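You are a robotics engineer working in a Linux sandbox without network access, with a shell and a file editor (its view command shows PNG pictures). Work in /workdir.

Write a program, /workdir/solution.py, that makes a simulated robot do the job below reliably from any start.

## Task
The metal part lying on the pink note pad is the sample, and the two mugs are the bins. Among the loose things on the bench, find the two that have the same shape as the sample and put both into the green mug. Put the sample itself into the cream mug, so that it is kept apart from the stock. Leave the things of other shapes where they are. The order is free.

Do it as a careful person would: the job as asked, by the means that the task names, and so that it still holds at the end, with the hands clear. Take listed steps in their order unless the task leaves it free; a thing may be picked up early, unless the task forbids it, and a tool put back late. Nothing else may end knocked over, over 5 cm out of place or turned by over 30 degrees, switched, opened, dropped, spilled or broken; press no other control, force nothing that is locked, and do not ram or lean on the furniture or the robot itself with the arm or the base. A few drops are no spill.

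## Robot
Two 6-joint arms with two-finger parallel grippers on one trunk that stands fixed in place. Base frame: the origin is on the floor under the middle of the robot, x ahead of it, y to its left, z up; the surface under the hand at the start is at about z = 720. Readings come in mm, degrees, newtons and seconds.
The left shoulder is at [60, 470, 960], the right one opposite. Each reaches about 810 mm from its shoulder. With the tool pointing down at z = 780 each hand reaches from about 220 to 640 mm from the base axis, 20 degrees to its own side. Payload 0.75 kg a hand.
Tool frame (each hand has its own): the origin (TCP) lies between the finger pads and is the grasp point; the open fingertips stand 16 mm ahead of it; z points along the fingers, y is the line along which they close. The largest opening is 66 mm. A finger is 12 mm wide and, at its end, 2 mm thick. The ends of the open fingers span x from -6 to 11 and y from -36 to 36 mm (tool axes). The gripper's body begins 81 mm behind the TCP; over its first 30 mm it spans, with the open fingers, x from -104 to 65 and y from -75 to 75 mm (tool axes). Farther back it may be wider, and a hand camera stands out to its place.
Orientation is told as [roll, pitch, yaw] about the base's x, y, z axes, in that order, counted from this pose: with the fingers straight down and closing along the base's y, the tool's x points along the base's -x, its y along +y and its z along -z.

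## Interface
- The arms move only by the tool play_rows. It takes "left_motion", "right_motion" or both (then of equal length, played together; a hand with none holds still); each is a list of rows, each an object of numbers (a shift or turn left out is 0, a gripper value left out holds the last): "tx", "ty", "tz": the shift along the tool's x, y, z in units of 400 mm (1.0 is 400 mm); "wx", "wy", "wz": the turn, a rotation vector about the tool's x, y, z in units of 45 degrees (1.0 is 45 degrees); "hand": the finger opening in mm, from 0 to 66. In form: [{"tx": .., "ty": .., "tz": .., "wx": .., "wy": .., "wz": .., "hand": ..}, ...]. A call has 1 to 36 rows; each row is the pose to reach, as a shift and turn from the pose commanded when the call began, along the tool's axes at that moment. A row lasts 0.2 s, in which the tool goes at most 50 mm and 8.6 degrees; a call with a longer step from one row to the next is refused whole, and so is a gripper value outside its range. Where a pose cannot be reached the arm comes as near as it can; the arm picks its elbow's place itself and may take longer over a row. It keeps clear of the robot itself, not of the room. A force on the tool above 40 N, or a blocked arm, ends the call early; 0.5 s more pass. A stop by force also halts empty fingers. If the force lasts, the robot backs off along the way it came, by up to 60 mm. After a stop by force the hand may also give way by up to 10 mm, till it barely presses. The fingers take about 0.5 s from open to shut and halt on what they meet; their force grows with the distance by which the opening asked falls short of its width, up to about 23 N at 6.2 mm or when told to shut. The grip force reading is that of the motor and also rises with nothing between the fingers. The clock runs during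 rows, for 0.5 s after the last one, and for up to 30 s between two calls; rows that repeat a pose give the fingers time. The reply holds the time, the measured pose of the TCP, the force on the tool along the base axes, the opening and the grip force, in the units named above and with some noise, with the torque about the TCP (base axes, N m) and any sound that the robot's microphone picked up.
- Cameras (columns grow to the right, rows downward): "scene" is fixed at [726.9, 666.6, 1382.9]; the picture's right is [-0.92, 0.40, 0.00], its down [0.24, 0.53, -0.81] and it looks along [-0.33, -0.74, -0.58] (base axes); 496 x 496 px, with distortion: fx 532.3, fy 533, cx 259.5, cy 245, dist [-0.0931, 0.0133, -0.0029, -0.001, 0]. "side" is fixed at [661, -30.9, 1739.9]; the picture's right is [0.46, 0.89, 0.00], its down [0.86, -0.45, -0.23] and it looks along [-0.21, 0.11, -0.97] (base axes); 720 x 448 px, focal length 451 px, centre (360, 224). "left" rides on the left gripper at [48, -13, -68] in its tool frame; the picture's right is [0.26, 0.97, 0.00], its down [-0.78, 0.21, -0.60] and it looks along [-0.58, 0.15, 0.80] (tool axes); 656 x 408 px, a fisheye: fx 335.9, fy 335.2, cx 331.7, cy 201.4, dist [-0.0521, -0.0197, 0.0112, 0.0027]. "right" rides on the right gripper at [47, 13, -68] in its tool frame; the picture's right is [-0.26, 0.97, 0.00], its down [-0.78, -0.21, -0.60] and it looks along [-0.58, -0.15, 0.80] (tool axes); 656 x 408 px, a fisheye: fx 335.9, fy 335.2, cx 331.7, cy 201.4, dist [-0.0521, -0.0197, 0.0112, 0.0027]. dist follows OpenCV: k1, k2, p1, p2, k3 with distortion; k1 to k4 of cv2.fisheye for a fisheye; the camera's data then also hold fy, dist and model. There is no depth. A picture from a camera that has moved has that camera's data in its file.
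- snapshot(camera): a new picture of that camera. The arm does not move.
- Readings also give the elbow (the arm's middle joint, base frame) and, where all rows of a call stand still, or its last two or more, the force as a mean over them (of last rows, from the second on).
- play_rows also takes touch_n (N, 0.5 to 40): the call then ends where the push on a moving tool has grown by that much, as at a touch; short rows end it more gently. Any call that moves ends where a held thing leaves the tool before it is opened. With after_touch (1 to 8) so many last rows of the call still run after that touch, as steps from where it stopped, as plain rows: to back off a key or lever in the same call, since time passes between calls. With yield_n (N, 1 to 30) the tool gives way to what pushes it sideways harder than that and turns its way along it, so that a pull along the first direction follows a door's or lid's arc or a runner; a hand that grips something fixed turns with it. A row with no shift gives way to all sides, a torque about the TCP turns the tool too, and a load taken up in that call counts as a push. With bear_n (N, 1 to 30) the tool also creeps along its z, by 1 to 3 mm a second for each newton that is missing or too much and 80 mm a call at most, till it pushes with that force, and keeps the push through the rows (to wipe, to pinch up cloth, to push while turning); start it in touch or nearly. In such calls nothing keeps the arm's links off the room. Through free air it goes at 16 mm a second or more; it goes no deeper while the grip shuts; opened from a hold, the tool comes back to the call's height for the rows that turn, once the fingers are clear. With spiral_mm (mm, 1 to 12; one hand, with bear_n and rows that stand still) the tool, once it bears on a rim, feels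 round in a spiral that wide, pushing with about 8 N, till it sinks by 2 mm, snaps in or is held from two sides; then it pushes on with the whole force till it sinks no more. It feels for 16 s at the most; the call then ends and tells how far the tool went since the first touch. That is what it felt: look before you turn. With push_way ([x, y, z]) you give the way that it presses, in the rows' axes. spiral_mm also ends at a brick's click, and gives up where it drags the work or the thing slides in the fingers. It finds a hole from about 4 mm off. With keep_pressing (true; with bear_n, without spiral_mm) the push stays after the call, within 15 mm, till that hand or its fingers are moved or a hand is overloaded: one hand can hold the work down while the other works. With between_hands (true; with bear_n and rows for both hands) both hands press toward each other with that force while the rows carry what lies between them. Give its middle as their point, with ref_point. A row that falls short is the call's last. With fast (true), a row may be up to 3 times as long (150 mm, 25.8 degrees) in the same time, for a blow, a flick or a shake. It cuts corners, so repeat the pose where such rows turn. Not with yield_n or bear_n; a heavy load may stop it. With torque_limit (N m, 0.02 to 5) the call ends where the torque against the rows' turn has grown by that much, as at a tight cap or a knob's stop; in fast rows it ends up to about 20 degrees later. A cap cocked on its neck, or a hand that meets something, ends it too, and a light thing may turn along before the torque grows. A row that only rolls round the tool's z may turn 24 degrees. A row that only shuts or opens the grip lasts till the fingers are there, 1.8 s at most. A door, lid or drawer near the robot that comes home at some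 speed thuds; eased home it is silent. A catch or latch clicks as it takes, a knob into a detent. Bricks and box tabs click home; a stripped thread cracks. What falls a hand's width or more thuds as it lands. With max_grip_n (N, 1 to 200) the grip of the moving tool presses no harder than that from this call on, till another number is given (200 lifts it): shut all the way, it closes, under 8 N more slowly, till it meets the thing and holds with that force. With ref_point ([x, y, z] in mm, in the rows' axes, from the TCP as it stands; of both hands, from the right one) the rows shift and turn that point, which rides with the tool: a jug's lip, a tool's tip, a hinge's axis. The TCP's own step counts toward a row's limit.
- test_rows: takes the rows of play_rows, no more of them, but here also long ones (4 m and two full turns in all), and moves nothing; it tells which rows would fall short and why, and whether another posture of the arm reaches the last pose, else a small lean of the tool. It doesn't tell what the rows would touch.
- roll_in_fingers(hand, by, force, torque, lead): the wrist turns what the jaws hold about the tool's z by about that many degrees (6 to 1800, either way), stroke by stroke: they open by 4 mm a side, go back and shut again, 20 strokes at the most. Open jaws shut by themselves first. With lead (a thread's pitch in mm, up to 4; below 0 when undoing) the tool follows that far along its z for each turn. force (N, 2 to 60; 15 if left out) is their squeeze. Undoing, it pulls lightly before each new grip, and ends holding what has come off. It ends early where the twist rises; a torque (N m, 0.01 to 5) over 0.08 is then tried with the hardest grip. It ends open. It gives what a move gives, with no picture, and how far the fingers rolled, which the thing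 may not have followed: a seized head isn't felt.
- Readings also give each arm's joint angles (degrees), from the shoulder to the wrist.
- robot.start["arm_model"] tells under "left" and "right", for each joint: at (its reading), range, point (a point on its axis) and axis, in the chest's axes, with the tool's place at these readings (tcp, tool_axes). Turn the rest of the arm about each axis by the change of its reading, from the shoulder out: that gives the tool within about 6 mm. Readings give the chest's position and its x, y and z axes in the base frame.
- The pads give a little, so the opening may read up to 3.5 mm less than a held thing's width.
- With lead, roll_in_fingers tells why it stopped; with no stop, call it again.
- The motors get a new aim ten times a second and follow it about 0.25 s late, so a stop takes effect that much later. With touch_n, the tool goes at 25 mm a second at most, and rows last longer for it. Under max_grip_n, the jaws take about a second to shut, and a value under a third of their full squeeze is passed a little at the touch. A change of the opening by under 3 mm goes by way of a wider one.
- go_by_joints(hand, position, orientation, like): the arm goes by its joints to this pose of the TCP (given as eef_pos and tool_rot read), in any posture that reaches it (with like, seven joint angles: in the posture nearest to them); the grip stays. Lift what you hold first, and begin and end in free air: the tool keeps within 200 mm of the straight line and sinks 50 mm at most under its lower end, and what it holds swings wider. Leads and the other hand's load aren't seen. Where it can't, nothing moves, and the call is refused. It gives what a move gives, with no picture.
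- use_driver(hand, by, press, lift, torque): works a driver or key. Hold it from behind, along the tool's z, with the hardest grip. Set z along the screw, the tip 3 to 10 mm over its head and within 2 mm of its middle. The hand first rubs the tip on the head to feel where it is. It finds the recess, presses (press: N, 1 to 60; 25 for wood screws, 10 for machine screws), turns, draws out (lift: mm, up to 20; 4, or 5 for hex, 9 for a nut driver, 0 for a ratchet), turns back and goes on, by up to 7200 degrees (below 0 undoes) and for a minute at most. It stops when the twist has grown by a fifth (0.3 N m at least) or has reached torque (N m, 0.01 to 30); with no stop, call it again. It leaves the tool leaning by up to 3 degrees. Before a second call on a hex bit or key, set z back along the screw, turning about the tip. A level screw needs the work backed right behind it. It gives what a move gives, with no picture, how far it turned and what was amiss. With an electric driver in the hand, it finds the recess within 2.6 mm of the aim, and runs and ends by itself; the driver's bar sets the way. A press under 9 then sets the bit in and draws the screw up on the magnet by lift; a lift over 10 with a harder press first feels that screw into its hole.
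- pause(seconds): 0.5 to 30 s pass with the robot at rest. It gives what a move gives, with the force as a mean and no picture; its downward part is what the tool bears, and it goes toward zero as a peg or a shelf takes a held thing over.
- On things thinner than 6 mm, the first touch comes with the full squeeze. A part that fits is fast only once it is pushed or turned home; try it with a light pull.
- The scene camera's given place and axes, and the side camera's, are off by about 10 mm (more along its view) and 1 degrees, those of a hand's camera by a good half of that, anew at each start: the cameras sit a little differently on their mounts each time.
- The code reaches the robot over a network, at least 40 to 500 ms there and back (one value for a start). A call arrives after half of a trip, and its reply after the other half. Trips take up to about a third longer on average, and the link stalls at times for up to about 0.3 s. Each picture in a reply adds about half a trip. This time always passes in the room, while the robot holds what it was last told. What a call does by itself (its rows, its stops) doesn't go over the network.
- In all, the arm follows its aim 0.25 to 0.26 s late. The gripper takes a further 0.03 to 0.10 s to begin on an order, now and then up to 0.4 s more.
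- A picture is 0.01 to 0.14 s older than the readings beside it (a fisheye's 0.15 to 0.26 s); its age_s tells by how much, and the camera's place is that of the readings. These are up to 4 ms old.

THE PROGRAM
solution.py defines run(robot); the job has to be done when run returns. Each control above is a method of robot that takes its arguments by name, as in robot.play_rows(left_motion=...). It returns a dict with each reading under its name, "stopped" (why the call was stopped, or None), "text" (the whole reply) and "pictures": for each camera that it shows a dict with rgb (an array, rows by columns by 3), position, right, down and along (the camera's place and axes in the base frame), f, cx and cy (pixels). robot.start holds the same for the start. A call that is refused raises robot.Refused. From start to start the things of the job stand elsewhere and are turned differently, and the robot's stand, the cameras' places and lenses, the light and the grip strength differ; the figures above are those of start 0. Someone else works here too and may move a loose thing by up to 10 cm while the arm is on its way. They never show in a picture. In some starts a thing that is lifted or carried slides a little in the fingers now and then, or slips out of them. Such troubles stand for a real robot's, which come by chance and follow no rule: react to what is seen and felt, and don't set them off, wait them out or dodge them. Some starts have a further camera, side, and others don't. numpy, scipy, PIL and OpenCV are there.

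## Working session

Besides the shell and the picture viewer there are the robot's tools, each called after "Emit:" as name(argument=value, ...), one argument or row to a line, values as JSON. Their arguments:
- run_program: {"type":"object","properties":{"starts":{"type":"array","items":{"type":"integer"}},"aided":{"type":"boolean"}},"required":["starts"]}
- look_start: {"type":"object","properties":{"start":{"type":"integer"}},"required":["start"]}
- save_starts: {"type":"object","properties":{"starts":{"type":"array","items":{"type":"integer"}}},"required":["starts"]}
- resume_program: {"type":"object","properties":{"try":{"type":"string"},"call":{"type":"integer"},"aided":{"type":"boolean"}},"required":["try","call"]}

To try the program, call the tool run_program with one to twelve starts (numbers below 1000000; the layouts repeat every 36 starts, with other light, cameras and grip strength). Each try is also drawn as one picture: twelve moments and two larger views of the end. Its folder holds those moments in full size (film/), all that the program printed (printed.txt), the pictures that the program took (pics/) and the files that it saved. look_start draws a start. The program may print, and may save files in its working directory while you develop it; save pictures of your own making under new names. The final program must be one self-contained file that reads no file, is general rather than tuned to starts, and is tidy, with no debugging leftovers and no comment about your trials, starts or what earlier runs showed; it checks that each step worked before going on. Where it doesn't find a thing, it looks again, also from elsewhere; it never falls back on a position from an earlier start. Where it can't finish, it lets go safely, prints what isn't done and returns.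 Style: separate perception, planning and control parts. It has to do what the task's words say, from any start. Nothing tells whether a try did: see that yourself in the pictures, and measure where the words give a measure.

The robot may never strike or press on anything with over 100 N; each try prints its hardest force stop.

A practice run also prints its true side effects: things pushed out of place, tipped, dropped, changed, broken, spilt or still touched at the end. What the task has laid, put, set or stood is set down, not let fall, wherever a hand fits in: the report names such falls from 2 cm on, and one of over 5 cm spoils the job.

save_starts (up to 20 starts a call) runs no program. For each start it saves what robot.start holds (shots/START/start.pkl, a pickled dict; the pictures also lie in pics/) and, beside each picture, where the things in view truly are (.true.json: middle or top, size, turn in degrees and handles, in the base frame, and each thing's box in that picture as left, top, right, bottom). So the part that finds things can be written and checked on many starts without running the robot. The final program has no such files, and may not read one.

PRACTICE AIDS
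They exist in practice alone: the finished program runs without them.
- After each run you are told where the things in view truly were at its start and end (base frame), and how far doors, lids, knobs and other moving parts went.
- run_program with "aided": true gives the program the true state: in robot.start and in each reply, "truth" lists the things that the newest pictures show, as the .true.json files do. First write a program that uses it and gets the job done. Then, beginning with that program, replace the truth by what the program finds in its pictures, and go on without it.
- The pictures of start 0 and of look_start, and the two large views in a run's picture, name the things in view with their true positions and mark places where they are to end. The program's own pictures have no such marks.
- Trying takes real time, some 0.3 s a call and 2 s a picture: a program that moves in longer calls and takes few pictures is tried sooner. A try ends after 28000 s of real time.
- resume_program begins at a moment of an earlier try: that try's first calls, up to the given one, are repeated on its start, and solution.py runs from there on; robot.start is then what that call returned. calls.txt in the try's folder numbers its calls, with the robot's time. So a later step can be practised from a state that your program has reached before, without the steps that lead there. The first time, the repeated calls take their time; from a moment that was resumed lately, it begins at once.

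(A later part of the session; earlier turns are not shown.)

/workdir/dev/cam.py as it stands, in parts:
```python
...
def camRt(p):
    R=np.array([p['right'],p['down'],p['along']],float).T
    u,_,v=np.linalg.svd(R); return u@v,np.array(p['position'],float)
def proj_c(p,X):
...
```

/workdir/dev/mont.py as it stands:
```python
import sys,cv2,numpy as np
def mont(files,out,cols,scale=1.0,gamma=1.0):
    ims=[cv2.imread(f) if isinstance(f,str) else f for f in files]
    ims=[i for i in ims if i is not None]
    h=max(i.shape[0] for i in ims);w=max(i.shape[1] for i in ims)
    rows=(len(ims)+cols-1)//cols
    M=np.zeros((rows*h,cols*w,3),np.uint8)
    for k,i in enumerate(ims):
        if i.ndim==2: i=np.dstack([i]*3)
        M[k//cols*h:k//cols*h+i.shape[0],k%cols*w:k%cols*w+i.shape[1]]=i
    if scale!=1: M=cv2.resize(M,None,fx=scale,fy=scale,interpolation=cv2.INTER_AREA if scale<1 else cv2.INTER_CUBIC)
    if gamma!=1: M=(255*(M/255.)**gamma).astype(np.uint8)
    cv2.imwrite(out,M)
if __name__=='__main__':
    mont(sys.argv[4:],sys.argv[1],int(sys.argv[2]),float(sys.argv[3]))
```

View /workdir/dev/m1.png

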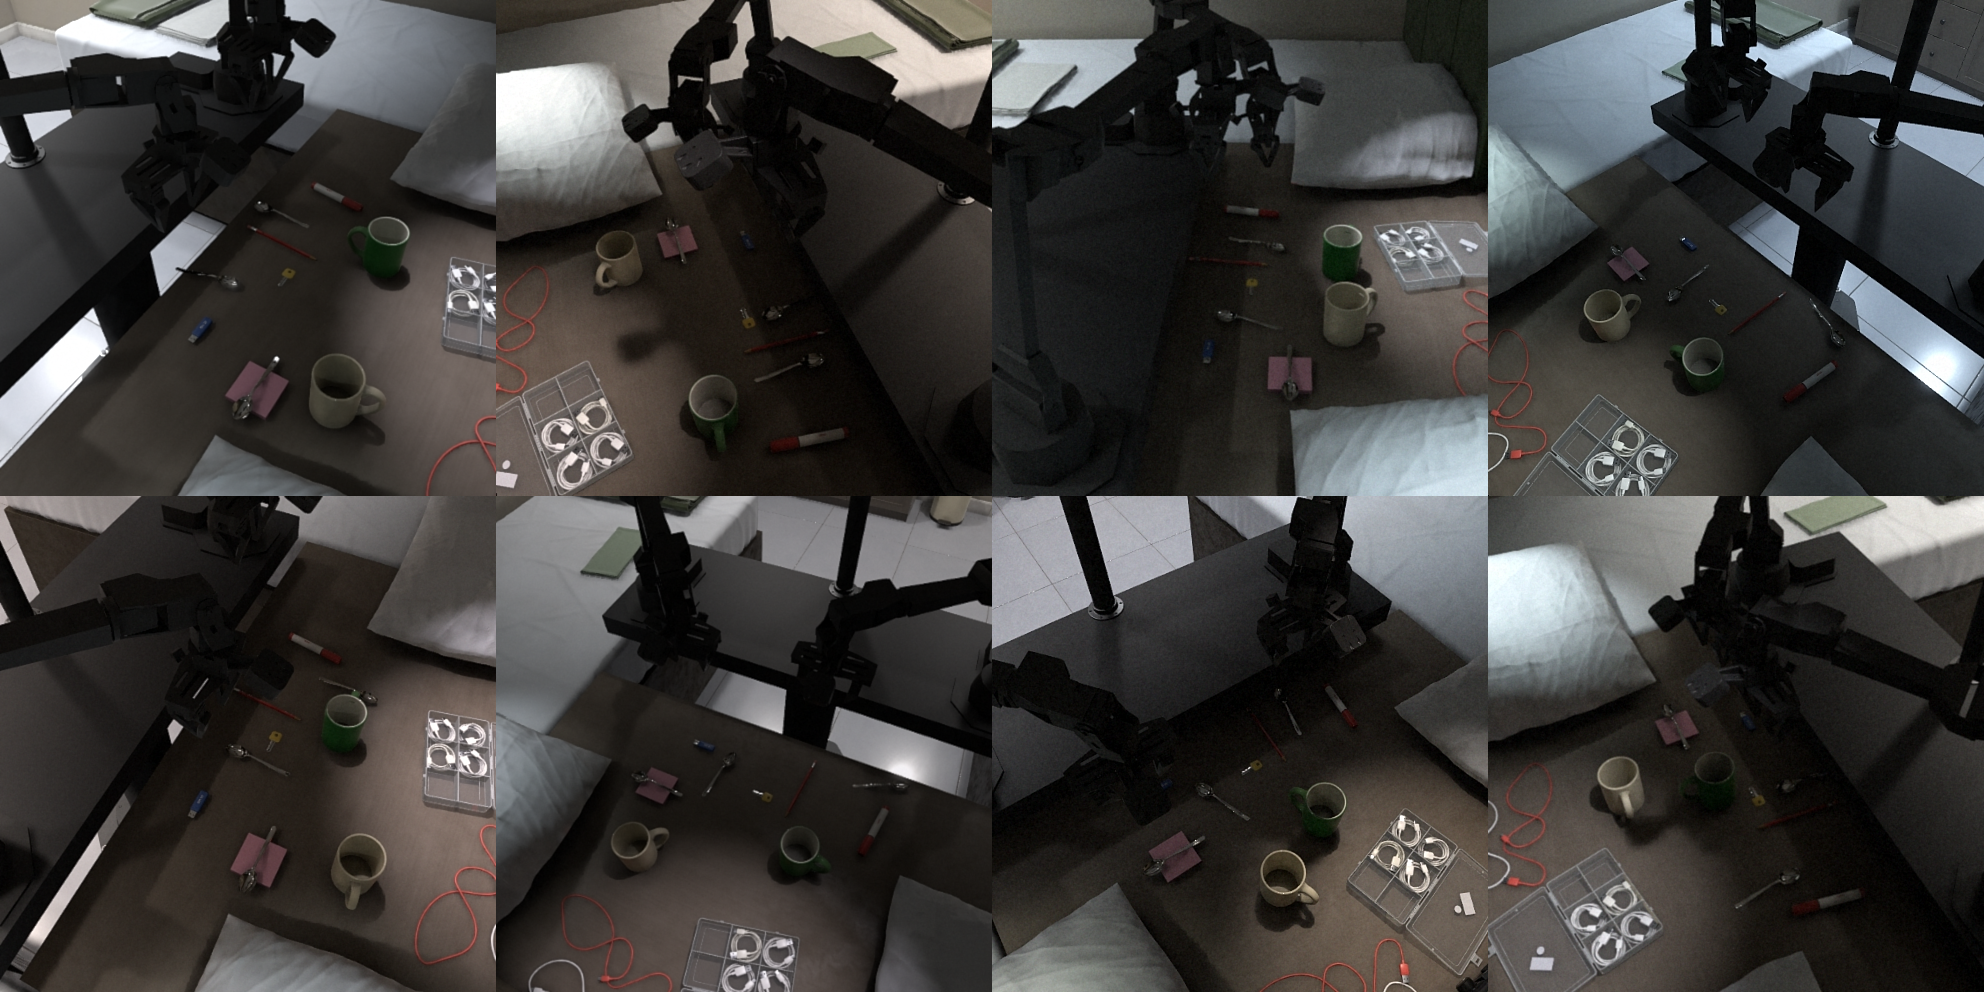

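```bash
cd /workdir; cat > dev/cam2.py <<'E'
import sys; sys.path.insert(0,'/workdir/dev')
from cam import *
A=np.linspace(0,2*np.pi,40,endpoint=False)
def shape(t):
    s=np.array(t['size'])/2;n=t['name']
    if n=='mug':
        C=np.vstack([np.c_[39*np.cos(A),39*np.sin(A),0*A+47.5],np.c_[37*np.cos(A),37*np.sin(A),0*A-47.5]]+[np.c_[45+32*np.cos(A),0*A+y,5+32*np.sin(A)] for y in(-5,5)])
    elif n=='teaspoon':
        C=np.vstack([np.c_[47+23*np.cos(A),14.5*np.sin(A),0*A+3],[[-70,3,-5],[-70,-3,-5]]])
    elif n in('marker pen','pencil'):
        C=np.vstack([np.c_[0*A+x,s[2]*.8*np.cos(A),s[2]*.8*np.sin(A)] for x in(-s[0],s[0])])
    else: C=np.array([[a,b,c] for a in(-1,1) for b in(-1,1) for c in(-1,1)])*s
    c=np.array(t['centre'],float); c[2]=np.mean(t['foot_top_z'])
    return C@Ro.from_rotvec([0,0,np.radians(t['yaw'])]).as_matrix().T+c
def box(p,P,R,t):
    X=(P-t)@R;q=X[:,:2]/X[:,2:];a,b=q.min(0),q.max(0)
    Q=np.array([[x,y,1] for x in np.linspace(a[0],b[0],3) for y in np.linspace(a[1],b[1],3)])
    u=proj_c(p,Q);return np.r_[u.min(0),u.max(0)]
def truepose(p,things,W,H,v=False):
    R0,t0=camRt(p)
    th=[t for t in things if t.get('size') and t.get('tilt',9)<=1 and 'box' in t and t['name']!='room key' and ((np.array(t['box'])>0)&(np.array(t['box'])<np.array([W,H,W,H])-1)).all()]
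    S=[shape(o) for o in th]
    def res(x):
        R=Ro.from_rotvec(x[:3]).as_matrix()@R0;t=t0+x[3:]
        return np.r_[np.ravel([box(p,s,R,t)-o['box'] for o,s in zip(th,S)]),x[3:]/30,x[:3]*3]
    s=least_squares(res,np.zeros(6),loss='soft_l1',x_scale=[.01]*3+[3]*3)
    s=least_squares(res,s.x,loss='cauchy',x_scale=[.01]*3+[3]*3)
    if v:
        for o,r in zip(th,s.fun[:-6].reshape(-1,4)): print('    ',o['name'],r)
    return Ro.from_rotvec(s.x[:3]).as_matrix()@R0,t0+s.x[3:],s.x,np.median(abs(s.fun[:-6])),len(s.fun)-6
if __name__=='__main__':
    np.set_printoptions(precision=1,suppress=True,linewidth=200)
    for c in ['left','right','scene']:
      for s in range(20):
        d=pickle.load(open(f'/workdir/shots/{s}/start.pkl','rb'));p=d['pictures'][c]
        H,W=p['rgb'].shape[:2]
        R,t,x,e,n=truepose(p,json.load(open(f'/workdir/shots/{s}/pics/000_{c}.true.json'))['things'],W,H,s==4)
        ex=''
        if c!='scene':
            R0,t0=camRt(p);tcp=np.array(d[c+'_eef_pos']); ex=t+R@R0.T@(tcp-t0)-tcp
        print(c,s,'rot',np.degrees(x[:3]),'pos',x[3:],'med %.2f'%e,n,'tcp',ex)
E
python3 dev/cam2.py
```

```text
left 0 rot [-0.2 -2.5  1.2] pos [ -3.6 -11.9  -1.5] med 0.43 20 tcp [ -1.  -11.1   0.6]
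left 1 rot [-2.3  2.1 -0.5] pos [2.4 7.  3.7] med 0.50 28 tcp [-0.1  3.8  1.6]
left 2 rot [-2.4 -7.   1.8] pos [-50.2  25.6 -20.2] med 1.09 20 tcp [-42.6  24.5 -14.5]
left 3 rot [ 4.3 -7.3  1.3] pos [  4.3  10.1 -12.1] med 0.26 8 tcp [12.1 16.1 -4.2]
     teaspoon [ 0.1 -0.6  1.6  0.3]
     mug [-11.6   0.3 -11.3   0.8]
     teaspoon [ 0.2 -0.4  1.2 14.8]
     teaspoon [ 0.9 -0.  -0.   0.5]
     pencil [-0.9  0.4 -0.1 -0. ]
     marker pen [-0.6 -0.5 -0.3 -0.7]
     usb stick [-1.5 -1.4  0.9  2.1]
left 4 rot [-1.  -2.1  2.2] pos [-10.6 -10.8   6.2] med 0.57 28 tcp [ -8.7 -10.2   7.6]
left 5 rot [-0.9  0.5 -0.4] pos [ 1.7  8.6 -3.6] med 0.58 28 tcp [ 1.2  7.2 -4.2]
left 6 rot [-1.2  0.3 -0.3] pos [-9.8  7.5  7.6] med 1.63 32 tcp [-10.2   5.8   7.1]
left 7 rot [-1.8  2.6  1.7] pos [ -9.3 -11.7  10. ] med 0.60 16 tcp [-12.7 -12.5   7.6]
left 8 rot [-1.5  2.5 -2.2] pos [  8.2   8.  -12.4] med 0.46 20 tcp [  5.6   4.6 -14.6]
left 9 rot [-0.  3.  1.] pos [  5.5 -38.2  12.2] med 2.19 24 tcp [  1.6 -37.4   9.8]
left 10 rot [-2.  -2.1 -1.4] pos [-23.1  10.2  -6. ] med 0.67 32 tcp [-20.4   6.6  -4.6]
left 11 rot [ 2.8 -0.6  0.9] pos [-9.7 -2.3  6.6] med 0.62 24 tcp [-9.2  1.7  7.9]
left 12 rot [-16.9  -0.   -0.1] pos [  3.1 126.   11.4] med 0.59 12 tcp [  3.2 105.6  10.5]
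left 13 rot [ 4.4 -8.7  6.4] pos [-25.7  -8.8 -20.1] med 0.35 16 tcp [-18.2   1.9 -10.8]
left 14 rot [-2.6 -1.1  1.7] pos [ 2.  -7.1 -2.7] med 1.40 36 tcp [ 3.  -8.7 -2.4]
left 15 rot [-3.9  4.4  5.2] pos [ 3.4  8.5 11.1] med 1.59 36 tcp [-3.1  7.9  6.8]
left 16 rot [ 0.6  0.5 -2.7] pos [-1.4  2.2 10.4] med 0.54 24 tcp [-1.3  0.7 10.1]
left 17 rot [-0.4  2.   1.7] pos [21.  -0.5  0.7] med 0.59 28 tcp [18.2  0.3 -1.1]
left 18 rot [ 1.2  2.8 -1.7] pos [28.9  1.6  7.3] med 0.28 16 tcp [26.1  1.6  5.4]
left 19 rot [-3.7  6.8  1.3] pos [39.   0.9 -1.7] med 0.32 12 tcp [30.3 -2.6 -7.7]
right 0 rot [ 0.5 -2.5  0. ] pos [-16.   12.8   9.5] med 0.49 20 tcp [-13.1  13.4  11.6]
right 1 rot [ 1.8 -4.1 -1.1] pos [-20.3 -17.9  -6.3] med 1.58 20 tcp [-15.7 -16.8  -3. ]
right 2 rot [-0.5  5.4 -2.4] pos [28.2 33.3 28.7] med 0.30 16 tcp [21.  30.7 24.6]
right 3 rot [ 3.6 -2.8  1.1] pos [-16.4 -19.6   1.4] med 0.55 20 tcp [-12.9 -14.5   3.2]
     teaspoon [-1.5 -1.3  0.1  0.5]
     teaspoon [ 0.5  0.1 -0.8 -0.7]
     teaspoon [-0.6  1.6  1.1 -0.1]
     mug [ 0.8 -7.7  0.8 -5.2]
     pencil [-1.9 -0.2  0.3 13.3]
     marker pen [-0.   0.7 -0.2  0.6]
     usb stick [-2.  -1.4 -0.   2.3]
right 4 rot [-2.1 -0.9  1. ] pos [-5.7  7.1 13.9] med 0.73 28 tcp [-4.4  5.5 15.2]
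right 5 rot [-0.1 -2.5  0.4] pos [  2.6 -14.7   3.5] med 0.62 20 tcp [  5.7 -14.5   5.6]
right 6 rot [-0.6  4.4 -2.2] pos [27.7  2.8  1.9] med 0.87 24 tcp [21.8  0.4 -1.4]
right 7 rot [ -1.  -12.7  -1.4] pos [-80.6  39.7 -30.7] med 0.35 16 tcp [-67.2  37.2 -18.3]
right 8 rot [ 6.9 -1.  -4.6] pos [-12.8 -16.    2.7] med 0.23 12 tcp [-12.6 -11.7   2.1]
right 9 rot [-3.8  2.4  1. ] pos [41.1  1.6 -0.1] med 0.84 16 tcp [38.5 -2.2 -0.9]
right 10 rot [ 4.9  0.  -1.7] pos [-14.2 -20.   12.1] med 0.65 20 tcp [-14.6 -15.4  11.1]
right 11 rot [ 1.1 -2.4  0.9] pos [-15.6 -13.  -15.2] med 0.45 20 tcp [-12.5 -10.9 -13.4]
right 12 rot [-4.8 -2.1 -7.5] pos [-11.1  33.3   0.3] med 0.38 8 tcp [-11.2  21.5   3.7]
right 13 rot [-2.4 -3.8  3.7] pos [-18.5   0.1   6.1] med 0.55 12 tcp [-13.2   0.5   9.9]
right 14 rot [-4.  -3.8  2. ] pos [ -1.4  -1.5 -15.7] med 0.53 20 tcp [  3.5  -4.4 -11.4]
right 15 rot [-0.1  4.2  0.6] pos [14.3 -0.8 -1.4] med 0.63 20 tcp [ 9.2 -0.5 -4.7]
right 16 rot [ 3.1  8.2 -6.8] pos [41.1  4.2 30.8] med 0.45 20 tcp [29.3  3.2 24.3]
right 17 rot [-1.5  4.2  1.9] pos [37.   7.3  9.2] med 0.52 20 tcp [32.3  7.   6.3]
right 18 rot [-0.2  2.7  0.6] pos [28.2  7.9  3.6] med 0.80 20 tcp [25.   8.1  1.5]
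right 19 rot [ 0.6 -1.1  1.8] pos [-23.9  21.2  -7.8] med 0.88 20 tcp [-22.2  23.4  -7. ]
scene 0 rot [ 1.5  1.7 -2. ] pos [29.1 -8.3 31.4] med 0.79 36 tcp 
scene 1 rot [-0.1  0.6 -0.3] pos [ 5.3 -4.1  3.9] med 0.54 36 tcp 
scene 2 rot [-2.8  1.6  0.8] pos [  1.2   7.4 -29.6] med 0.51 36 tcp 
scene 3 rot [-0.8 -1.2 -0.7] pos [-20.6  -7.5  23.4] med 0.68 36 tcp 
     teaspoon [-0.2 -0.8  1.   0.4]
     mug [-7.  -0.2 -6.8 -1.5]
     teaspoon [ 0.5 -0.1  0.4  1.8]
     teaspoon [-0.7  0.7 -0.3  0.4]
     mug [ 9.6 -0.5  9.5 -1.3]
     pencil [ 1.2 -0.8 -0.4  1.1]
     marker pen [ 0.   0.3 -1.6  0.1]
     usb stick [-1.7 -2.3  0.4  1.4]
scene 4 rot [ 2.6 -1.5 -0.8] pos [-18.8 -19.1   5. ] med 0.74 32 tcp 
scene 5 rot [-0.5  0.4  0.2] pos [14.2 -2.9 -4.9] med 0.71 36 tcp 
scene 6 rot [-4.3 -0.1  2.4] pos [-13.   82.6 -21.5] med 0.57 36 tcp 
scene 7 rot [ 0.3 -0.3  0.5] pos [ 3.9  9.  19.6] med 0.52 36 tcp 
scene 8 rot [0.3 2.2 0.8] pos [27.9 16.4 -6.7] med 0.78 36 tcp 
scene 9 rot [ 2.4  1.2 -1.2] pos [-20.7 -25.6 -47.6] med 1.09 36 tcp 
scene 10 rot [-0.3  0.2 -0.3] pos [1.9 5.2 2.5] med 0.74 36 tcp 
scene 11 rot [ 0.7 -0.7 -0. ] pos [-1.3 -5.3 10.1] med 0.55 36 tcp 
scene 12 rot [ 0.1  0.6 -0.1] pos [ 7.7 -5.5 -4.2] med 0.40 36 tcp 
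scene 13 rot [ 0.1  5.7 -1.9] pos [96.5  6.5  2.3] med 0.89 36 tcp 
scene 14 rot [-1.2 -0.4  0.8] pos [ -9.7   8.3 -15. ] med 0.63 36 tcp 
scene 15 rot [-2.7  3.3  0.8] pos [36.5 31.3 -9.6] med 0.93 36 tcp 
scene 16 rot [ 0.9 -0.9  0.5] pos [  0.8  15.6 -15.7] med 0.49 36 tcp 
scene 17 rot [ 1.2  0.4 -0.4] pos [  4.6 -12.1  -2.6] med 0.46 36 tcp 
scene 18 rot [-0.5 -1.2  1.4] pos [-7.2  7.7 10.4] med 0.42 36 tcp 
scene 19 rot [-0.2  0.5 -0.2] pos [0.3 7.8 1.9] med 0.43 36 tcp 
```

```bash
cd /workdir; sed -i 's/for y in(-5,5)\])/for y in(-5,5)])-[19,0,0]/' dev/cam2.py; python3 dev/cam2.py
```

```text
left 0 rot [-0.3 -2.8  1.2] pos [ -6.1 -10.4  -2.9] med 0.27 20 tcp [-3.  -9.7 -0.6]
left 1 rot [-1.6  1.7 -0.4] pos [-0.5  0.9  4.7] med 0.59 28 tcp [-2.5 -1.4  3. ]
left 2 rot [-0.4  0.3  1.9] pos [ 9.8 -0.8 -3. ] med 0.20 20 tcp [ 9.   0.2 -3.4]
left 3 rot [ 6.  -6.7 -0.5] pos [  1.   -9.5 -10.3] med 0.17 8 tcp [ 8.6 -3.2 -2.5]
     teaspoon [-0.1 -0.5  1.2  0.2]
     mug [-0.1 -0.2  0.6  0.8]
     teaspoon [ 0.4 -0.5  1.  14.9]
     teaspoon [ 0.6 -0.2 -0.3  0.6]
     pencil [-1.1  0.4 -0.2  0.2]
     marker pen [-0.6 -0.4 -0.5 -0.2]
     usb stick [-1.1 -1.6  1.2  1.8]
left 4 rot [-1.1 -1.4  2.2] pos [ -5.8 -10.3   8.2] med 0.53 28 tcp [-4.7 -9.7  9.1]
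left 5 rot [-0.6  0.4 -0.5] pos [ 0.4  6.4 -4.2] med 0.44 28 tcp [ 0.   5.3 -4.7]
left 6 rot [-0.9  2.4 -0.5] pos [ 1.3  4.9 12. ] med 0.94 32 tcp [-1.5  3.4  9.9]
left 7 rot [-2.7  2.8  1.7] pos [-8.2 -2.1  8.4] med 0.25 16 tcp [-11.9  -4.1   5.7]
left 8 rot [-1.   1.1 -2.2] pos [ -0.3   4.7 -12.9] med 0.29 20 tcp [ -1.2   1.8 -13.9]
left 9 rot [-3.9  1.8  0.3] pos [-1.7  5.6  4.6] med 0.35 24 tcp [-4.   1.2  2.2]
left 10 rot [-1.3  1.2 -1.7] pos [0.4 4.4 4.2] med 0.68 32 tcp [-0.7  1.5  3. ]
left 11 rot [2.4 0.3 0.8] pos [-2.6  0.8  7.9] med 0.47 24 tcp [-3.2  4.3  8.3]
left 12 rot [-7.  -5.2 -4.5] pos [-34.6  71.3 -11.3] med 1.08 12 tcp [-27.9  59.4  -7.7]
left 13 rot [ 4.  -3.2  6.4] pos [13.8 -5.2 -8.2] med 0.15 16 tcp [15.4  4.8 -4.3]
left 14 rot [-2.5 -1.7  1.9] pos [-1.2 -7.6 -3.7] med 0.82 36 tcp [ 0.3 -8.9 -2.9]
left 15 rot [-3.7  5.   5.2] pos [ 7.2  6.9 12.9] med 0.90 36 tcp [0.1 6.5 8.2]
left 16 rot [ 0.4 -0.7 -2.8] pos [-9.4  4.7  7.4] med 0.45 24 tcp [-7.9  2.9  8. ]
left 17 rot [-0.4 -1.1  1.6] pos [-1.1 -0.9 -5.5] med 0.36 28 tcp [-0.3  0.1 -4.7]
left 18 rot [ 1.5 -1.5 -0.5] pos [-7.4  5.2 10.6] med 0.39 16 tcp [-5.5  6.4 12.3]
left 19 rot [-1.6  0.7  1.5] pos [-8.7 -6.2 14.9] med 0.37 12 tcp [-9.9 -6.9 13.9]
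right 0 rot [ 0.2 -0.2 -0.1] pos [-0.8 14.4 17. ] med 0.25 20 tcp [-0.5 14.6 17.2]
right 1 rot [ 0.3  2.8 -2.3] pos [21.2 -6.1 19.8] med 0.37 20 tcp [17.2 -7.6 17.5]
right 2 rot [ 1.7  0.5 -2.7] pos [0.6 8.4 1.4] med 0.24 16 tcp [-0.7  8.2  0.6]
right 3 rot [0.1 0.6 0.6] pos [10.4  7.4  2.2] med 0.38 20 tcp [9.8 8.  1.7]
     teaspoon [-1.1 -1.4  0.2  0.4]
     teaspoon [ 1.   0.3 -0.4 -1. ]
     teaspoon [ 0.   1.4  1.6 -0.2]
     mug [ 0.3  0.2 -0.7  0.2]
     pencil [-1.8 -0.2  0.7 12.9]
     marker pen [-0.2  0.3 -0.2  0. ]
     usb stick [-1.5 -1.1  0.4  2.6]
right 4 rot [-2.  -1.5  0.9] pos [-10.1   5.8  12. ] med 0.40 28 tcp [-8.2  4.3 13.7]
right 5 rot [-3.4 -1.9 -0.1] pos [ 8.9  5.4 -4.3] med 0.39 20 tcp [11.1  1.3 -1.8]
right 6 rot [ 1.4  1.4 -2.5] pos [ 9.3 -7.7 -5.2] med 0.63 24 tcp [ 7.  -8.1 -6.7]
right 7 rot [ 5.4  1.8 -2. ] pos [1.1 2.6 3. ] med 0.50 16 tcp [-1.5  7.5  0.5]
right 8 rot [ 3.2  2.5 -5.6] pos [10.3  6.6  2.7] med 0.24 12 tcp [ 5.9  6.  -0. ]
right 9 rot [-3.1 -3.1  2.8] pos [ 5.1 -4.9 -3.5] med 0.27 16 tcp [ 9.3 -6.2 -0.2]
right 10 rot [ 4.3  6.4 -1.6] pos [ 25.7 -18.   31. ] med 0.50 20 tcp [ 17.5 -13.8  25.3]
right 11 rot [-0.2  1.9  0.7] pos [12.9 -2.7 -1.2] med 0.40 20 tcp [10.9 -2.3 -2.7]
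right 12 rot [-2.8  0.3 -3.2] pos [-1.5 17.1  7.7] med 0.26 8 tcp [-2.8 11.1  8.3]
right 13 rot [-0.2  0.   0.8] pos [ 9.4 -5.2 19.6] med 0.18 12 tcp [ 9.5 -4.9 19.6]
right 14 rot [-4.5 -2.4  2.2] pos [  7.8   2.  -10.8] med 0.38 20 tcp [11.2 -1.5 -7.6]
right 15 rot [0.2 4.  0.8] pos [13.3 -3.7 -4.5] med 0.53 20 tcp [ 8.6 -2.8 -7.7]
right 16 rot [ 2.8  3.7 -6.7] pos [ 8.4  8.3 18.9] med 0.41 20 tcp [ 2.3  6.7 15.4]
right 17 rot [1.  1.  1.9] pos [ 12.5 -12.8   6.5] med 0.36 20 tcp [ 11.7 -10.1   5.4]
right 18 rot [1.2 0.3 1.9] pos [ 5.8 -6.   0.9] med 0.42 20 tcp [ 5.9 -3.   0.4]
right 19 rot [3.1 2.3 2.3] pos [-2.4  3.9  0.2] med 0.39 20 tcp [-4.8  9.5 -2.2]
scene 0 rot [ 0.1  1.  -0.8] pos [1.9 6.7 8.6] med 0.40 36 tcp 
scene 1 rot [-0.1  0.8 -0.3] pos [ 7.3 -2.9  2.3] med 0.32 36 tcp 
scene 2 rot [-1.8  1.   0.5] pos [ -3.9  -5.  -13.4] med 0.53 36 tcp 
scene 3 rot [-0.5  0.9 -0.6] pos [12.3  2.6  3.7] med 0.34 36 tcp 
     teaspoon [-0.1 -0.2  1.2  0.5]
     mug [-0.1 -0.2  0.1  0.3]
     teaspoon [0.1 0.1 0.6 0.6]
     teaspoon [-0.2  0.1 -0.4 -0.7]
     mug [-0.1 -0.2  1.   0.4]
     pencil [ 0.6 -0.4 -0.4  0.1]
     marker pen [-0.7  0.1 -1.5 -0.7]
     usb stick [-1.1 -1.6  0.9  1.8]
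scene 4 rot [ 1.2  0.3 -0.3] pos [  2.7   3.2 -18. ] med 0.40 32 tcp 
scene 5 rot [-0.8 -0.1  0.2] pos [ 6.7  0.4 -1.1] med 0.59 36 tcp 
scene 6 rot [-0.4  0.2  0.4] pos [ 4.6  2.6 -2.2] med 0.21 36 tcp 
scene 7 rot [0.7 0.7 0.2] pos [16.7  2.4  7.3] med 0.35 36 tcp 
scene 8 rot [0.9 0.1 0.9] pos [ 4.5  9.  -2. ] med 0.39 36 tcp 
scene 9 rot [-0.1  0.8 -0.2] pos [-4.5  0.5 -0.1] med 0.47 36 tcp 
scene 10 rot [ 0.1  0.6 -0.4] pos [10.7  0.8  4.9] med 0.45 36 tcp 
scene 11 rot [0.1 0.8 0. ] pos [15.2 -0.5 -1.3] med 0.46 36 tcp 
scene 12 rot [-0.2  0.   0.1] pos [1.  2.4 2.3] med 0.28 36 tcp 
scene 13 rot [-0.4  0.9 -0.8] pos [ 7.   6.3 -1.7] med 0.35 36 tcp 
scene 14 rot [-0.7 -0.4  0.4] pos [ -4.6   0.5 -10.2] med 0.37 36 tcp 
scene 15 rot [-1.6  0.7  0.5] pos [ 2.9 15.5 12.8] med 0.41 36 tcp 
scene 16 rot [ 0.5 -1.1  0.6] pos [-1.3 21.  -7.7] med 0.35 36 tcp 
scene 17 rot [ 0.5  1.3 -0.1] pos [ 12.5  -2.1 -16.3] med 0.31 36 tcp 
scene 18 rot [ 0.2 -0.4  1.2] pos [ 3.  -4.2 -0.6] med 0.28 36 tcp 
scene 19 rot [ 0.3  0.7 -0.5] pos [ 1.9 -0.5 -4.4] med 0.21 36 tcp 
```

```bash
cd /workdir; cat > solution.py <<'E'
import numpy as np, time, os
def run(robot):
    print(os.getcwd(), [a for a in dir(robot) if not a.startswith('_')])
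    def show(n,f,**k):
        t=time.time()
        try: r=f(**k)
        except robot.Refused as e:
            print('==',n,'REFUSED',e); return
        print('==',n,round(time.time()-t,2),list(r.keys()),list(r.get('pictures',{})))
        print(r['text'])
        return r
    show('play',robot.play_rows,left_motion=[{'tz':0.05*i} for i in range(1,6)])
    show('pause',robot.pause,seconds=1)
    show('snap',robot.snapshot,camera='left')
    show('test',robot.test_rows,left_motion=[{'tx':-0.2*i} for i in range(1,8)])
    show('test',robot.test_rows,left_motion=[{'tz':0.5,'tx':0.04*i} for i in range(0,12)])
    show('test',robot.test_rows,left_motion=[{'tz':0.1}])
    show('go',robot.go_by_joints,hand='left',position=[350,200,950],orientation=[0,0,45])
    r=show('close',robot.play_rows,left_motion=[{'hand':0}])
    print(r.get('truth'))
    show('snap',robot.snapshot,camera='left')
    r=show('close',robot.play_rows,left_motion=[{'hand':30}],right_motion=[{'hand':30}])
    show('snap',robot.snapshot,camera='left')
E
```

```text
(no output)
```

Emit:
run_program(
  starts=[0],
  aided=true,
)

```text
start 0: the program ran to its end; ended at 11 s after 11 calls; force stops 0; side effects: none; picture: runs/003_start0/film.png
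truly, at the start (base frame, mm): teaspoon middle [462.0, 207.0, 727.0], turned 1.0 degrees; mug middle [612.0, 229.0, 767.0], turned -75.0 degrees; teaspoon middle [316.0, -15.0, 727.0], turned -151.0 degrees; teaspoon middle [495.0, -170.0, 736.0], turned -90.0 degrees; mug middle [652.0, -118.0, 767.0], turned 48.0 degrees; usb stick middle [345.0, -120.0, 724.0], turned -90.0 degrees; pencil middle [360.0, 150.0, 724.0], turned -5.0 degrees; sticky notes middle [495.0, -170.0, 725.0], turned -90.0 degrees; room key middle [415.0, 70.0, 721.0], turned -90.0 degrees; marker pen middle [400.0, 340.0, 729.0], turned -10.0 degrees
truly, at the end (base frame, mm): teaspoon middle [462.0, 207.0, 727.0], turned 1.0 degrees; mug middle [612.0, 229.0, 767.0], turned -75.0 degrees; teaspoon middle [316.0, -15.0, 727.0], turned -151.0 degrees; teaspoon middle [495.0, -170.0, 736.0], turned -90.0 degrees; mug middle [652.0, -118.0, 767.0], turned 48.0 degrees; pencil middle [360.0, 150.0, 724.0], turned -5.0 degrees; room key middle [415.0, 70.0, 721.0], turned -90.0 degrees; marker pen middle [400.0, 340.0, 729.0], turned -10.0 degrees; usb stick middle [345.0, -120.0, 724.0], turned -90.0 degrees; sticky notes middle [495.0, -170.0, 725.0], turned -90.0 degrees; left bench drawer middle [444.0, 398.0, 593.0], slid to 0.0 (shut 0.0, open 360.0); front left coiled white cable wide plug middle [706.0, 239.0, 735.0], turned 36.0 degrees; coiled ivory cable small plug middle [718.0, 154.0, 732.0], turned -163.0 degrees; front left coiled white cable middle [726.0, 238.0, 727.0]; front left coiled white cable small plug middle [730.0, 261.0, 734.0], turned 56.0 degrees; coiled ivory cable middle [737.0, 176.0, 727.0]
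truly, parts that move: left bench drawer slides from 0 (shut) to 360 (open) mm: 0 at the start, 0 to 0 on the way, 0 at the end
ow': 0.0, 'shut_open': [0.0, 360.0]}, {'name': 'front left coiled white cable wide plug', 'centre': [706.0, 239.0, 735.0], 'size': [15.0, 8.0, 38.0], 'yaw': 36.0, 'tilt': 92, 'foot_top_z': [730.0, 740.0]}, {'name': 'coiled ivory cable small plug', 'centre': [718.0, 154.0, 732.0], 'size': [11.0, 6.0, 28.0], 'yaw': -163.0, 'tilt': 87, 'foot_top_z': [728.0, 737.0]}, {'name': 'front left coiled white cable', 'centre': [726.0, 238.0, 727.0], 'corners': [[747.0, 219.0, 731.0], [742.0, 261.0, 727.0], [703.0, 260.0, 725.0], [708.0, 215.0, 727.0]], 'top_z': 734.0}, {'name': 'front left coiled white cable small plug', 'centre': [730.0, 261.0, 734.0], 'size': [11.0, 6.0, 28.0], 'yaw': 56.0, 'tilt': 93, 'foot_top_z': [730.0, 738.0]}, {'name': 'coiled ivory cable', 'centre': [737.0, 176.0, 727.0], 'corners': [[762.0, 159.0, 725.0], [755.0, 199.0, 732.0], [713.0, 190.0, 727.0], [724.0, 149.0, 727.0]], 'top_z': 734.0}]
== snap 1.58 ['stopped', 'text', 'taken', 'truth', 'pictures'] ['left']
taken
== close 1.53 ['stopped', 'text', 'time_s', 'left_eef_pos', 'left_tool_rot', 'left_force', 'left_mean force', 'left_wrist_torque', 'left_gripper_width', 'left_gripper_force', 'left_joint angles', 'left_elbow', 'right_eef_pos', 'right_tool_rot', 'right_force', 'right_mean force', 'right_wrist_torque', 'right_gripper_width', 'right_gripper_force', 'right_joint angles', 'right_elbow', "left joints allow a turn about the tool's z of", "right joints allow a turn about the tool's z of", 'chest position', 'chest axes', 'truth', 'pictures'] []
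time_s: 10.8
left_eef_pos: [348.9, 200.3, 936.0]
left_tool_rot: [2.2, 0.1, 44.9]
left_force: [0.8, -1.3, 0.4]
left_mean force: [0.28, -1.41, 0.58]
left_wrist_torque: [0.07, -0.06, 0.01]
left_gripper_width: 29.9
left_gripper_force: 0.1
left_joint angles: [43.0, 12.3, 0.0, 98.2, 0.1, 71.8, 87.8]
left_elbow: [148.9, 387.1, 1239.9]
right_eef_pos: [333.3, -118.3, 1023.0]
right_tool_rot: [-0.5, 0.5, 0.1]
right_force: [5.2, 7.6, 5.1]
right_mean force: [3.74, 5.43, 3.41]
right_wrist_torque: [-0.39, 0.17, -0.06]
right_gripper_width: 29.9
right_gripper_force: 0.0
right_joint angles: [52.1, 17.6, 0.0, 73.3, 0.2, 89.8, 51.9]
right_elbow: [151.0, -353.9, 1228.0]
left joints allow a turn about the tool's z of: [260.0, -80.0]
right joints allow a turn about the tool's z of: [120.0, -220.0]
chest position: [0.1, 0.0, 960.2]
chest axes: [[1.0, 0.0, 0.0], [0.0, 1.0, 0.0], [0.0, 0.0, 1.0]]
== snap 2.05 ['stopped', 'text', 'taken', 'truth', 'pictures'] ['left']
taken
```

```bash
cd /workdir; ls -R runs/003_start0; cut -c1-400 runs/003_start0/printed.txt | head -130; cat runs/003_start0/calls.txt
```

```text
runs/003_start0:
calls.txt
film
film.png
pics
printed.txt
solution.py

runs/003_start0/film:
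00_0s.png
01_0s.png
02_5s.png
03_5s.png
04_5s.png
05_5s.png
06_11s.png
07_11s.png
08_11s.png
09_11s.png
10_11s.png
11_11s.png

runs/003_start0/pics:
000_left.json
000_left.png
000_right.json
000_right.png
000_scene.json
000_scene.png
000_side.json
000_side.png
003_left.json
003_left.png
010_left.json
010_left.png
013_left.json
013_left.png
/workdir/runs/003_start0 ['Refused', 'start']
== play 1.87 ['stopped', 'text', 'time_s', 'left_eef_pos', 'left_tool_rot', 'left_force', 'left_wrist_torque', 'left_gripper_width', 'left_gripper_force', 'left_joint angles', 'left_elbow', 'right_eef_pos', 'right_tool_rot', 'right_force', 'right_wrist_torque', 'right_gripper_width', 'right_gripper_force', 'right_joint angles', 'right_elbow', "left joints allow a turn about the tool's z of", 'ches
time_s: 1.7
left_eef_pos: [321.2, 148.8, 955.9]
left_tool_rot: [0.0, -0.1, -0.1]
left_force: [2.8, -1.0, 6.5]
left_wrist_torque: [0.24, 0.22, -0.02]
left_gripper_width: 66.1
left_gripper_force: 0.1
left_joint angles: [50.9, 13.0, 0.0, 93.1, 0.0, 73.9, 50.7]
left_elbow: [139.0, 373.0, 1239.0]
right_eef_pos: [333.8, -118.8, 1023.0]
right_tool_rot: [-0.6, 0.3, 0.1]
right_force: [-1.1, -1.1, -2.0]
right_wrist_torque: [0.3, -0.09, 0.0]
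right_gripper_width: 66.1
right_gripper_force: 0.0
right_joint angles: [52.1, 17.6, 0.0, 73.3, -0.1, 89.8, 52.0]
right_elbow: [150.9, -353.9, 1228.1]
left joints allow a turn about the tool's z of: [220.0, -120.0]
chest position: [0.1, 0.0, 960.2]
chest axes: [[1.0, 0.0, 0.0], [0.0, 1.0, 0.0], [0.0, 0.0, 1.0]]
== pause 1.54 ['stopped', 'text', 'time_s', 'left_eef_pos', 'left_tool_rot', 'left_force', 'left_mean force', 'left_wrist_torque', 'left_gripper_width', 'left_gripper_force', 'left_joint angles', 'left_elbow', 'right_eef_pos', 'right_tool_rot', 'right_force', 'right_mean force', 'right_wrist_torque', 'right_gripper_width', 'right_gripper_force', 'right_joint angles', 'right_elbow', 'chest position
time_s: 3.6
left_eef_pos: [321.1, 149.0, 954.4]
left_tool_rot: [0.0, 0.0, -0.1]
left_force: [0.9, -1.4, 5.3]
left_mean force: [1.12, -1.6, 6.01]
left_wrist_torque: [0.35, 0.22, -0.03]
left_gripper_width: 66.1
left_gripper_force: 0.1
left_joint angles: [50.9, 13.1, 0.0, 93.2, 0.0, 73.7, 50.7]
left_elbow: [140.0, 371.9, 1239.0]
right_eef_pos: [333.7, -118.8, 1023.0]
right_tool_rot: [-0.6, 0.3, 0.1]
right_force: [-2.0, -1.6, -1.9]
right_mean force: [-1.3, -2.17, -1.81]
right_wrist_torque: [0.29, -0.07, 0.06]
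right_gripper_width: 66.1
right_gripper_force: 0.2
right_joint angles: [52.1, 17.6, 0.0, 73.3, -0.1, 89.8, 52.0]
right_elbow: [150.9, -353.9, 1228.1]
chest position: [0.1, 0.0, 960.2]
chest axes: [[1.0, 0.0, 0.0], [0.0, 1.0, 0.0], [0.0, 0.0, 1.0]]
== snap 1.87 ['stopped', 'text', 'taken', 'truth', 'pictures'] ['left']
taken
== test 0.5 ['stopped', 'text', 'left hand would fall short', 'truth', 'pictures'] []
left hand would fall short: row 3, 4, 5, 6, 7 (row 3: the arm is stretched; short by 24.0 mm and 0.0 degrees; no clear posture reaches the last pose from here)
== test 0.49 ['stopped', 'text', 'left hand would fall short', 'truth', 'pictures'] []
left hand would fall short: row 7, 8, 9, 10, 11, 12 (row 7: the arm would meet the robot's body; short by 15.0 mm and 0.0 degrees; no clear posture reaches the last pose from here)
== test 0.77 ['stopped', 'text', 'every row is in reach', 'truth', 'pictures'] []
every row is in reach
== go 1.23 ['stopped', 'text', 'time_s', 'left_eef_pos', 'left_tool_rot', 'left_force', 'left_wrist_torque', 'left_gripper_width', 'left_gripper_force', 'left_joint angles', 'left_elbow', 'right_eef_pos', 'right_tool_rot', 'right_force', 'right_wrist_torque', 'right_gripper_width', 'right_gripper_force', 'right_joint angles', 'right_elbow', 'chest position', 'chest axes', 'truth', 'pictures'] []
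time_s: 7.0
left_eef_pos: [348.4, 198.9, 935.9]
left_tool_rot: [2.2, 0.0, 44.5]
left_force: [11.7, -13.7, 0.7]
left_wrist_torque: [0.23, 0.25, -0.02]
left_gripper_width: 66.1
left_gripper_force: 0.1
left_joint angles: [43.2, 12.3, 0.0, 98.1, 0.0, 71.8, 87.8]
left_elbow: [148.9, 386.1, 1240.0]
right_eef_pos: [333.6, -118.8, 1023.1]
right_tool_rot: [-0.7, 0.3, 0.1]
right_force: [-0.9, -1.6, -1.6]
right_wrist_torque: [0.23, -0.07, -0.01]
right_gripper_width: 66.1
right_gripper_force: 0.0
right_joint angles: [52.1, 17.6, 0.0, 73.3, -0.1, 89.8, 52.0]
right_elbow: [151.0, -353.0, 1227.8]
chest position: [0.1, 0.0, 960.2]
chest axes: [[1.0, 0.0, 0.0], [0.0, 1.0, 0.0], [0.0, 0.0, 1.0]]
== close 1.09 ['stopped', 'text', 'time_s', 'left_eef_pos', 'left_tool_rot', 'left_force', 'left_mean force', 'left_wrist_torque', 'left_gripper_width', 'left_gripper_force', 'left_joint angles', 'left_elbow', 'right_eef_pos', 'right_tool_rot', 'right_force', 'right_mean force', 'right_wrist_torque', 'right_gripper_width', 'right_gripper_force', 'right_joint angles', 'right_elbow', "left joints al
time_s: 8.5
left_eef_pos: [349.2, 200.3, 935.9]
left_tool_rot: [2.2, 0.1, 44.9]
left_force: [11.4, -11.0, -0.8]
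left_mean force: [10.88, -10.85, -0.41]
left_wrist_torque: [-0.07, 0.09, 0.05]
left_gripper_width: 0.0
left_gripper_force: 17.7
left_joint angles: [43.0, 12.3, 0.0, 98.1, 0.0, 71.7, 87.8]
left_elbow: [148.9, 387.1, 1239.9]
right_eef_pos: [333.6, -118.8, 1023.1]
right_tool_rot: [-0.7, 0.3, 0.1]
right_force: [-0.9, -1.2, -0.3]
right_mean force: [-0.63, -1.38, -1.14]
right_wrist_torque: [0.24, -0.07, 0.05]
right_gripper_width: 66.1
right_gripper_force: 0.0
right_joint angles: [52.1, 17.6, 0.0, 73.3, -0.1, 89.8, 52.0]
right_elbow: [151.0, -353.0, 1227.8]
left joints allow a turn about the tool's z of: [260.0, -80.0]
chest position: [0.1, 0.0, 960.2]
chest axes: [[1.0, 0.0, 0.0], [0.0, 1.0, 0.0], [0.0, 0.0, 1.0]]
[{'name': 'teaspoon', 'centre': [462.0, 207.0, 727.0], 'size': [140.0, 29.0, 14.0], 'yaw': 1.0, 'tilt': 0, 'foot_top_z': [720.0, 734.0], 'handles': [[443.0, 206.0, 727.0]]}, {'name': 'mug', 'centre': [612.0, 229.0, 767.0], 'size': [116.0, 78.0, 95.0], 'yaw': -75.0, 'tilt': 0, 'foot_top_z': [720.0, 815.0], 'handles': [[626.0, 177.0, 775.0]]}, {'name': 'teaspoon', 'centre': [316.0, -15.0, 727.0], 's
== snap 1.58 ['stopped', 'text', 'taken', 'truth', 'pictures'] ['left']
taken
== close 1.53 ['stopped', 'text', 'time_s', 'left_eef_pos', 'left_tool_rot', 'left_force', 'left_mean force', 'left_wrist_torque', 'left_gripper_width', 'left_gripper_force', 'left_joint angles', 'left_elbow', 'right_eef_pos', 'right_tool_rot', 'right_force', 'right_mean force', 'right_wrist_torque', 'right_gripper_width', 'right_gripper_force', 'right_joint angles', 'right_elbow', "left joints al
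time_s: 10.8
left_eef_pos: [348.9, 200.3, 936.0]
left_tool_rot: [2.2, 0.1, 44.9]
left_force: [0.8, -1.3, 0.4]
left_mean force: [0.28, -1.41, 0.58]
left_wrist_torque: [0.07, -0.06, 0.01]
left_gripper_width: 29.9
left_gripper_force: 0.1
left_joint angles: [43.0, 12.3, 0.0, 98.2, 0.1, 71.8, 87.8]
left_elbow: [148.9, 387.1, 1239.9]
right_eef_pos: [333.3, -118.3, 1023.0]
right_tool_rot: [-0.5, 0.5, 0.1]
right_force: [5.2, 7.6, 5.1]
right_mean force: [3.74, 5.43, 3.41]
right_wrist_torque: [-0.39, 0.17, -0.06]
right_gripper_width: 29.9
right_gripper_force: 0.0
right_joint angles: [52.1, 17.6, 0.0, 73.3, 0.2, 89.8, 51.9]
right_elbow: [151.0, -353.9, 1228.0]
left joints allow a turn about the tool's z of: [260.0, -80.0]
right joints allow a turn about the tool's z of: [120.0, -220.0]
chest position: [0.1, 0.0, 960.2]
chest axes: [[1.0, 0.0, 0.0], [0.0, 1.0, 0.0], [0.0, 0.0, 1.0]]
== snap 2.05 ['stopped', 'text', 'taken', 'truth', 'pictures'] ['left']
taken
1 1.7 s play_rows
2 3.6 s pause
3 4.1 s snapshot
4 4.7 s test_rows
5 5.0 s test_rows
6 5.5 s test_rows
7 7.0 s go_by_joints
8 8.5 s play_rows
9 8.9 s snapshot
10 10.8 s play_rows
11 11.1 s snapshot
```

View /workdir/runs/003_start0/film.png

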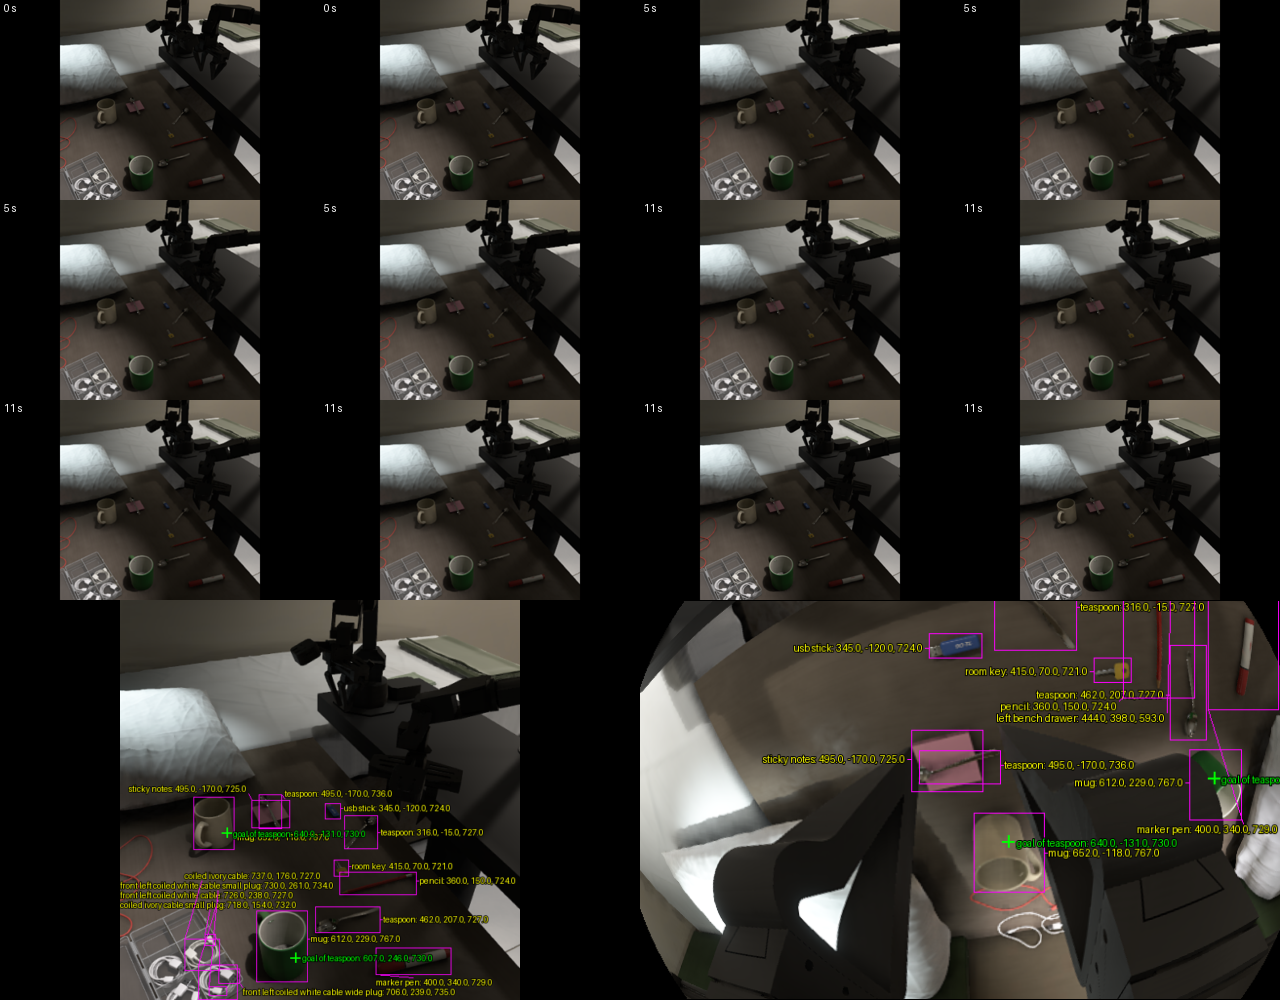

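```bash
cd /workdir; python3 - <<'E'
import sys; sys.path.insert(0,'dev')
from mont import mont
mont(['runs/003_start0/pics/%s_left.png'%n for n in('000','003','010','013')],'dev/m1.png',2,1.5,0.6)
E
```

```text
(no output)
```

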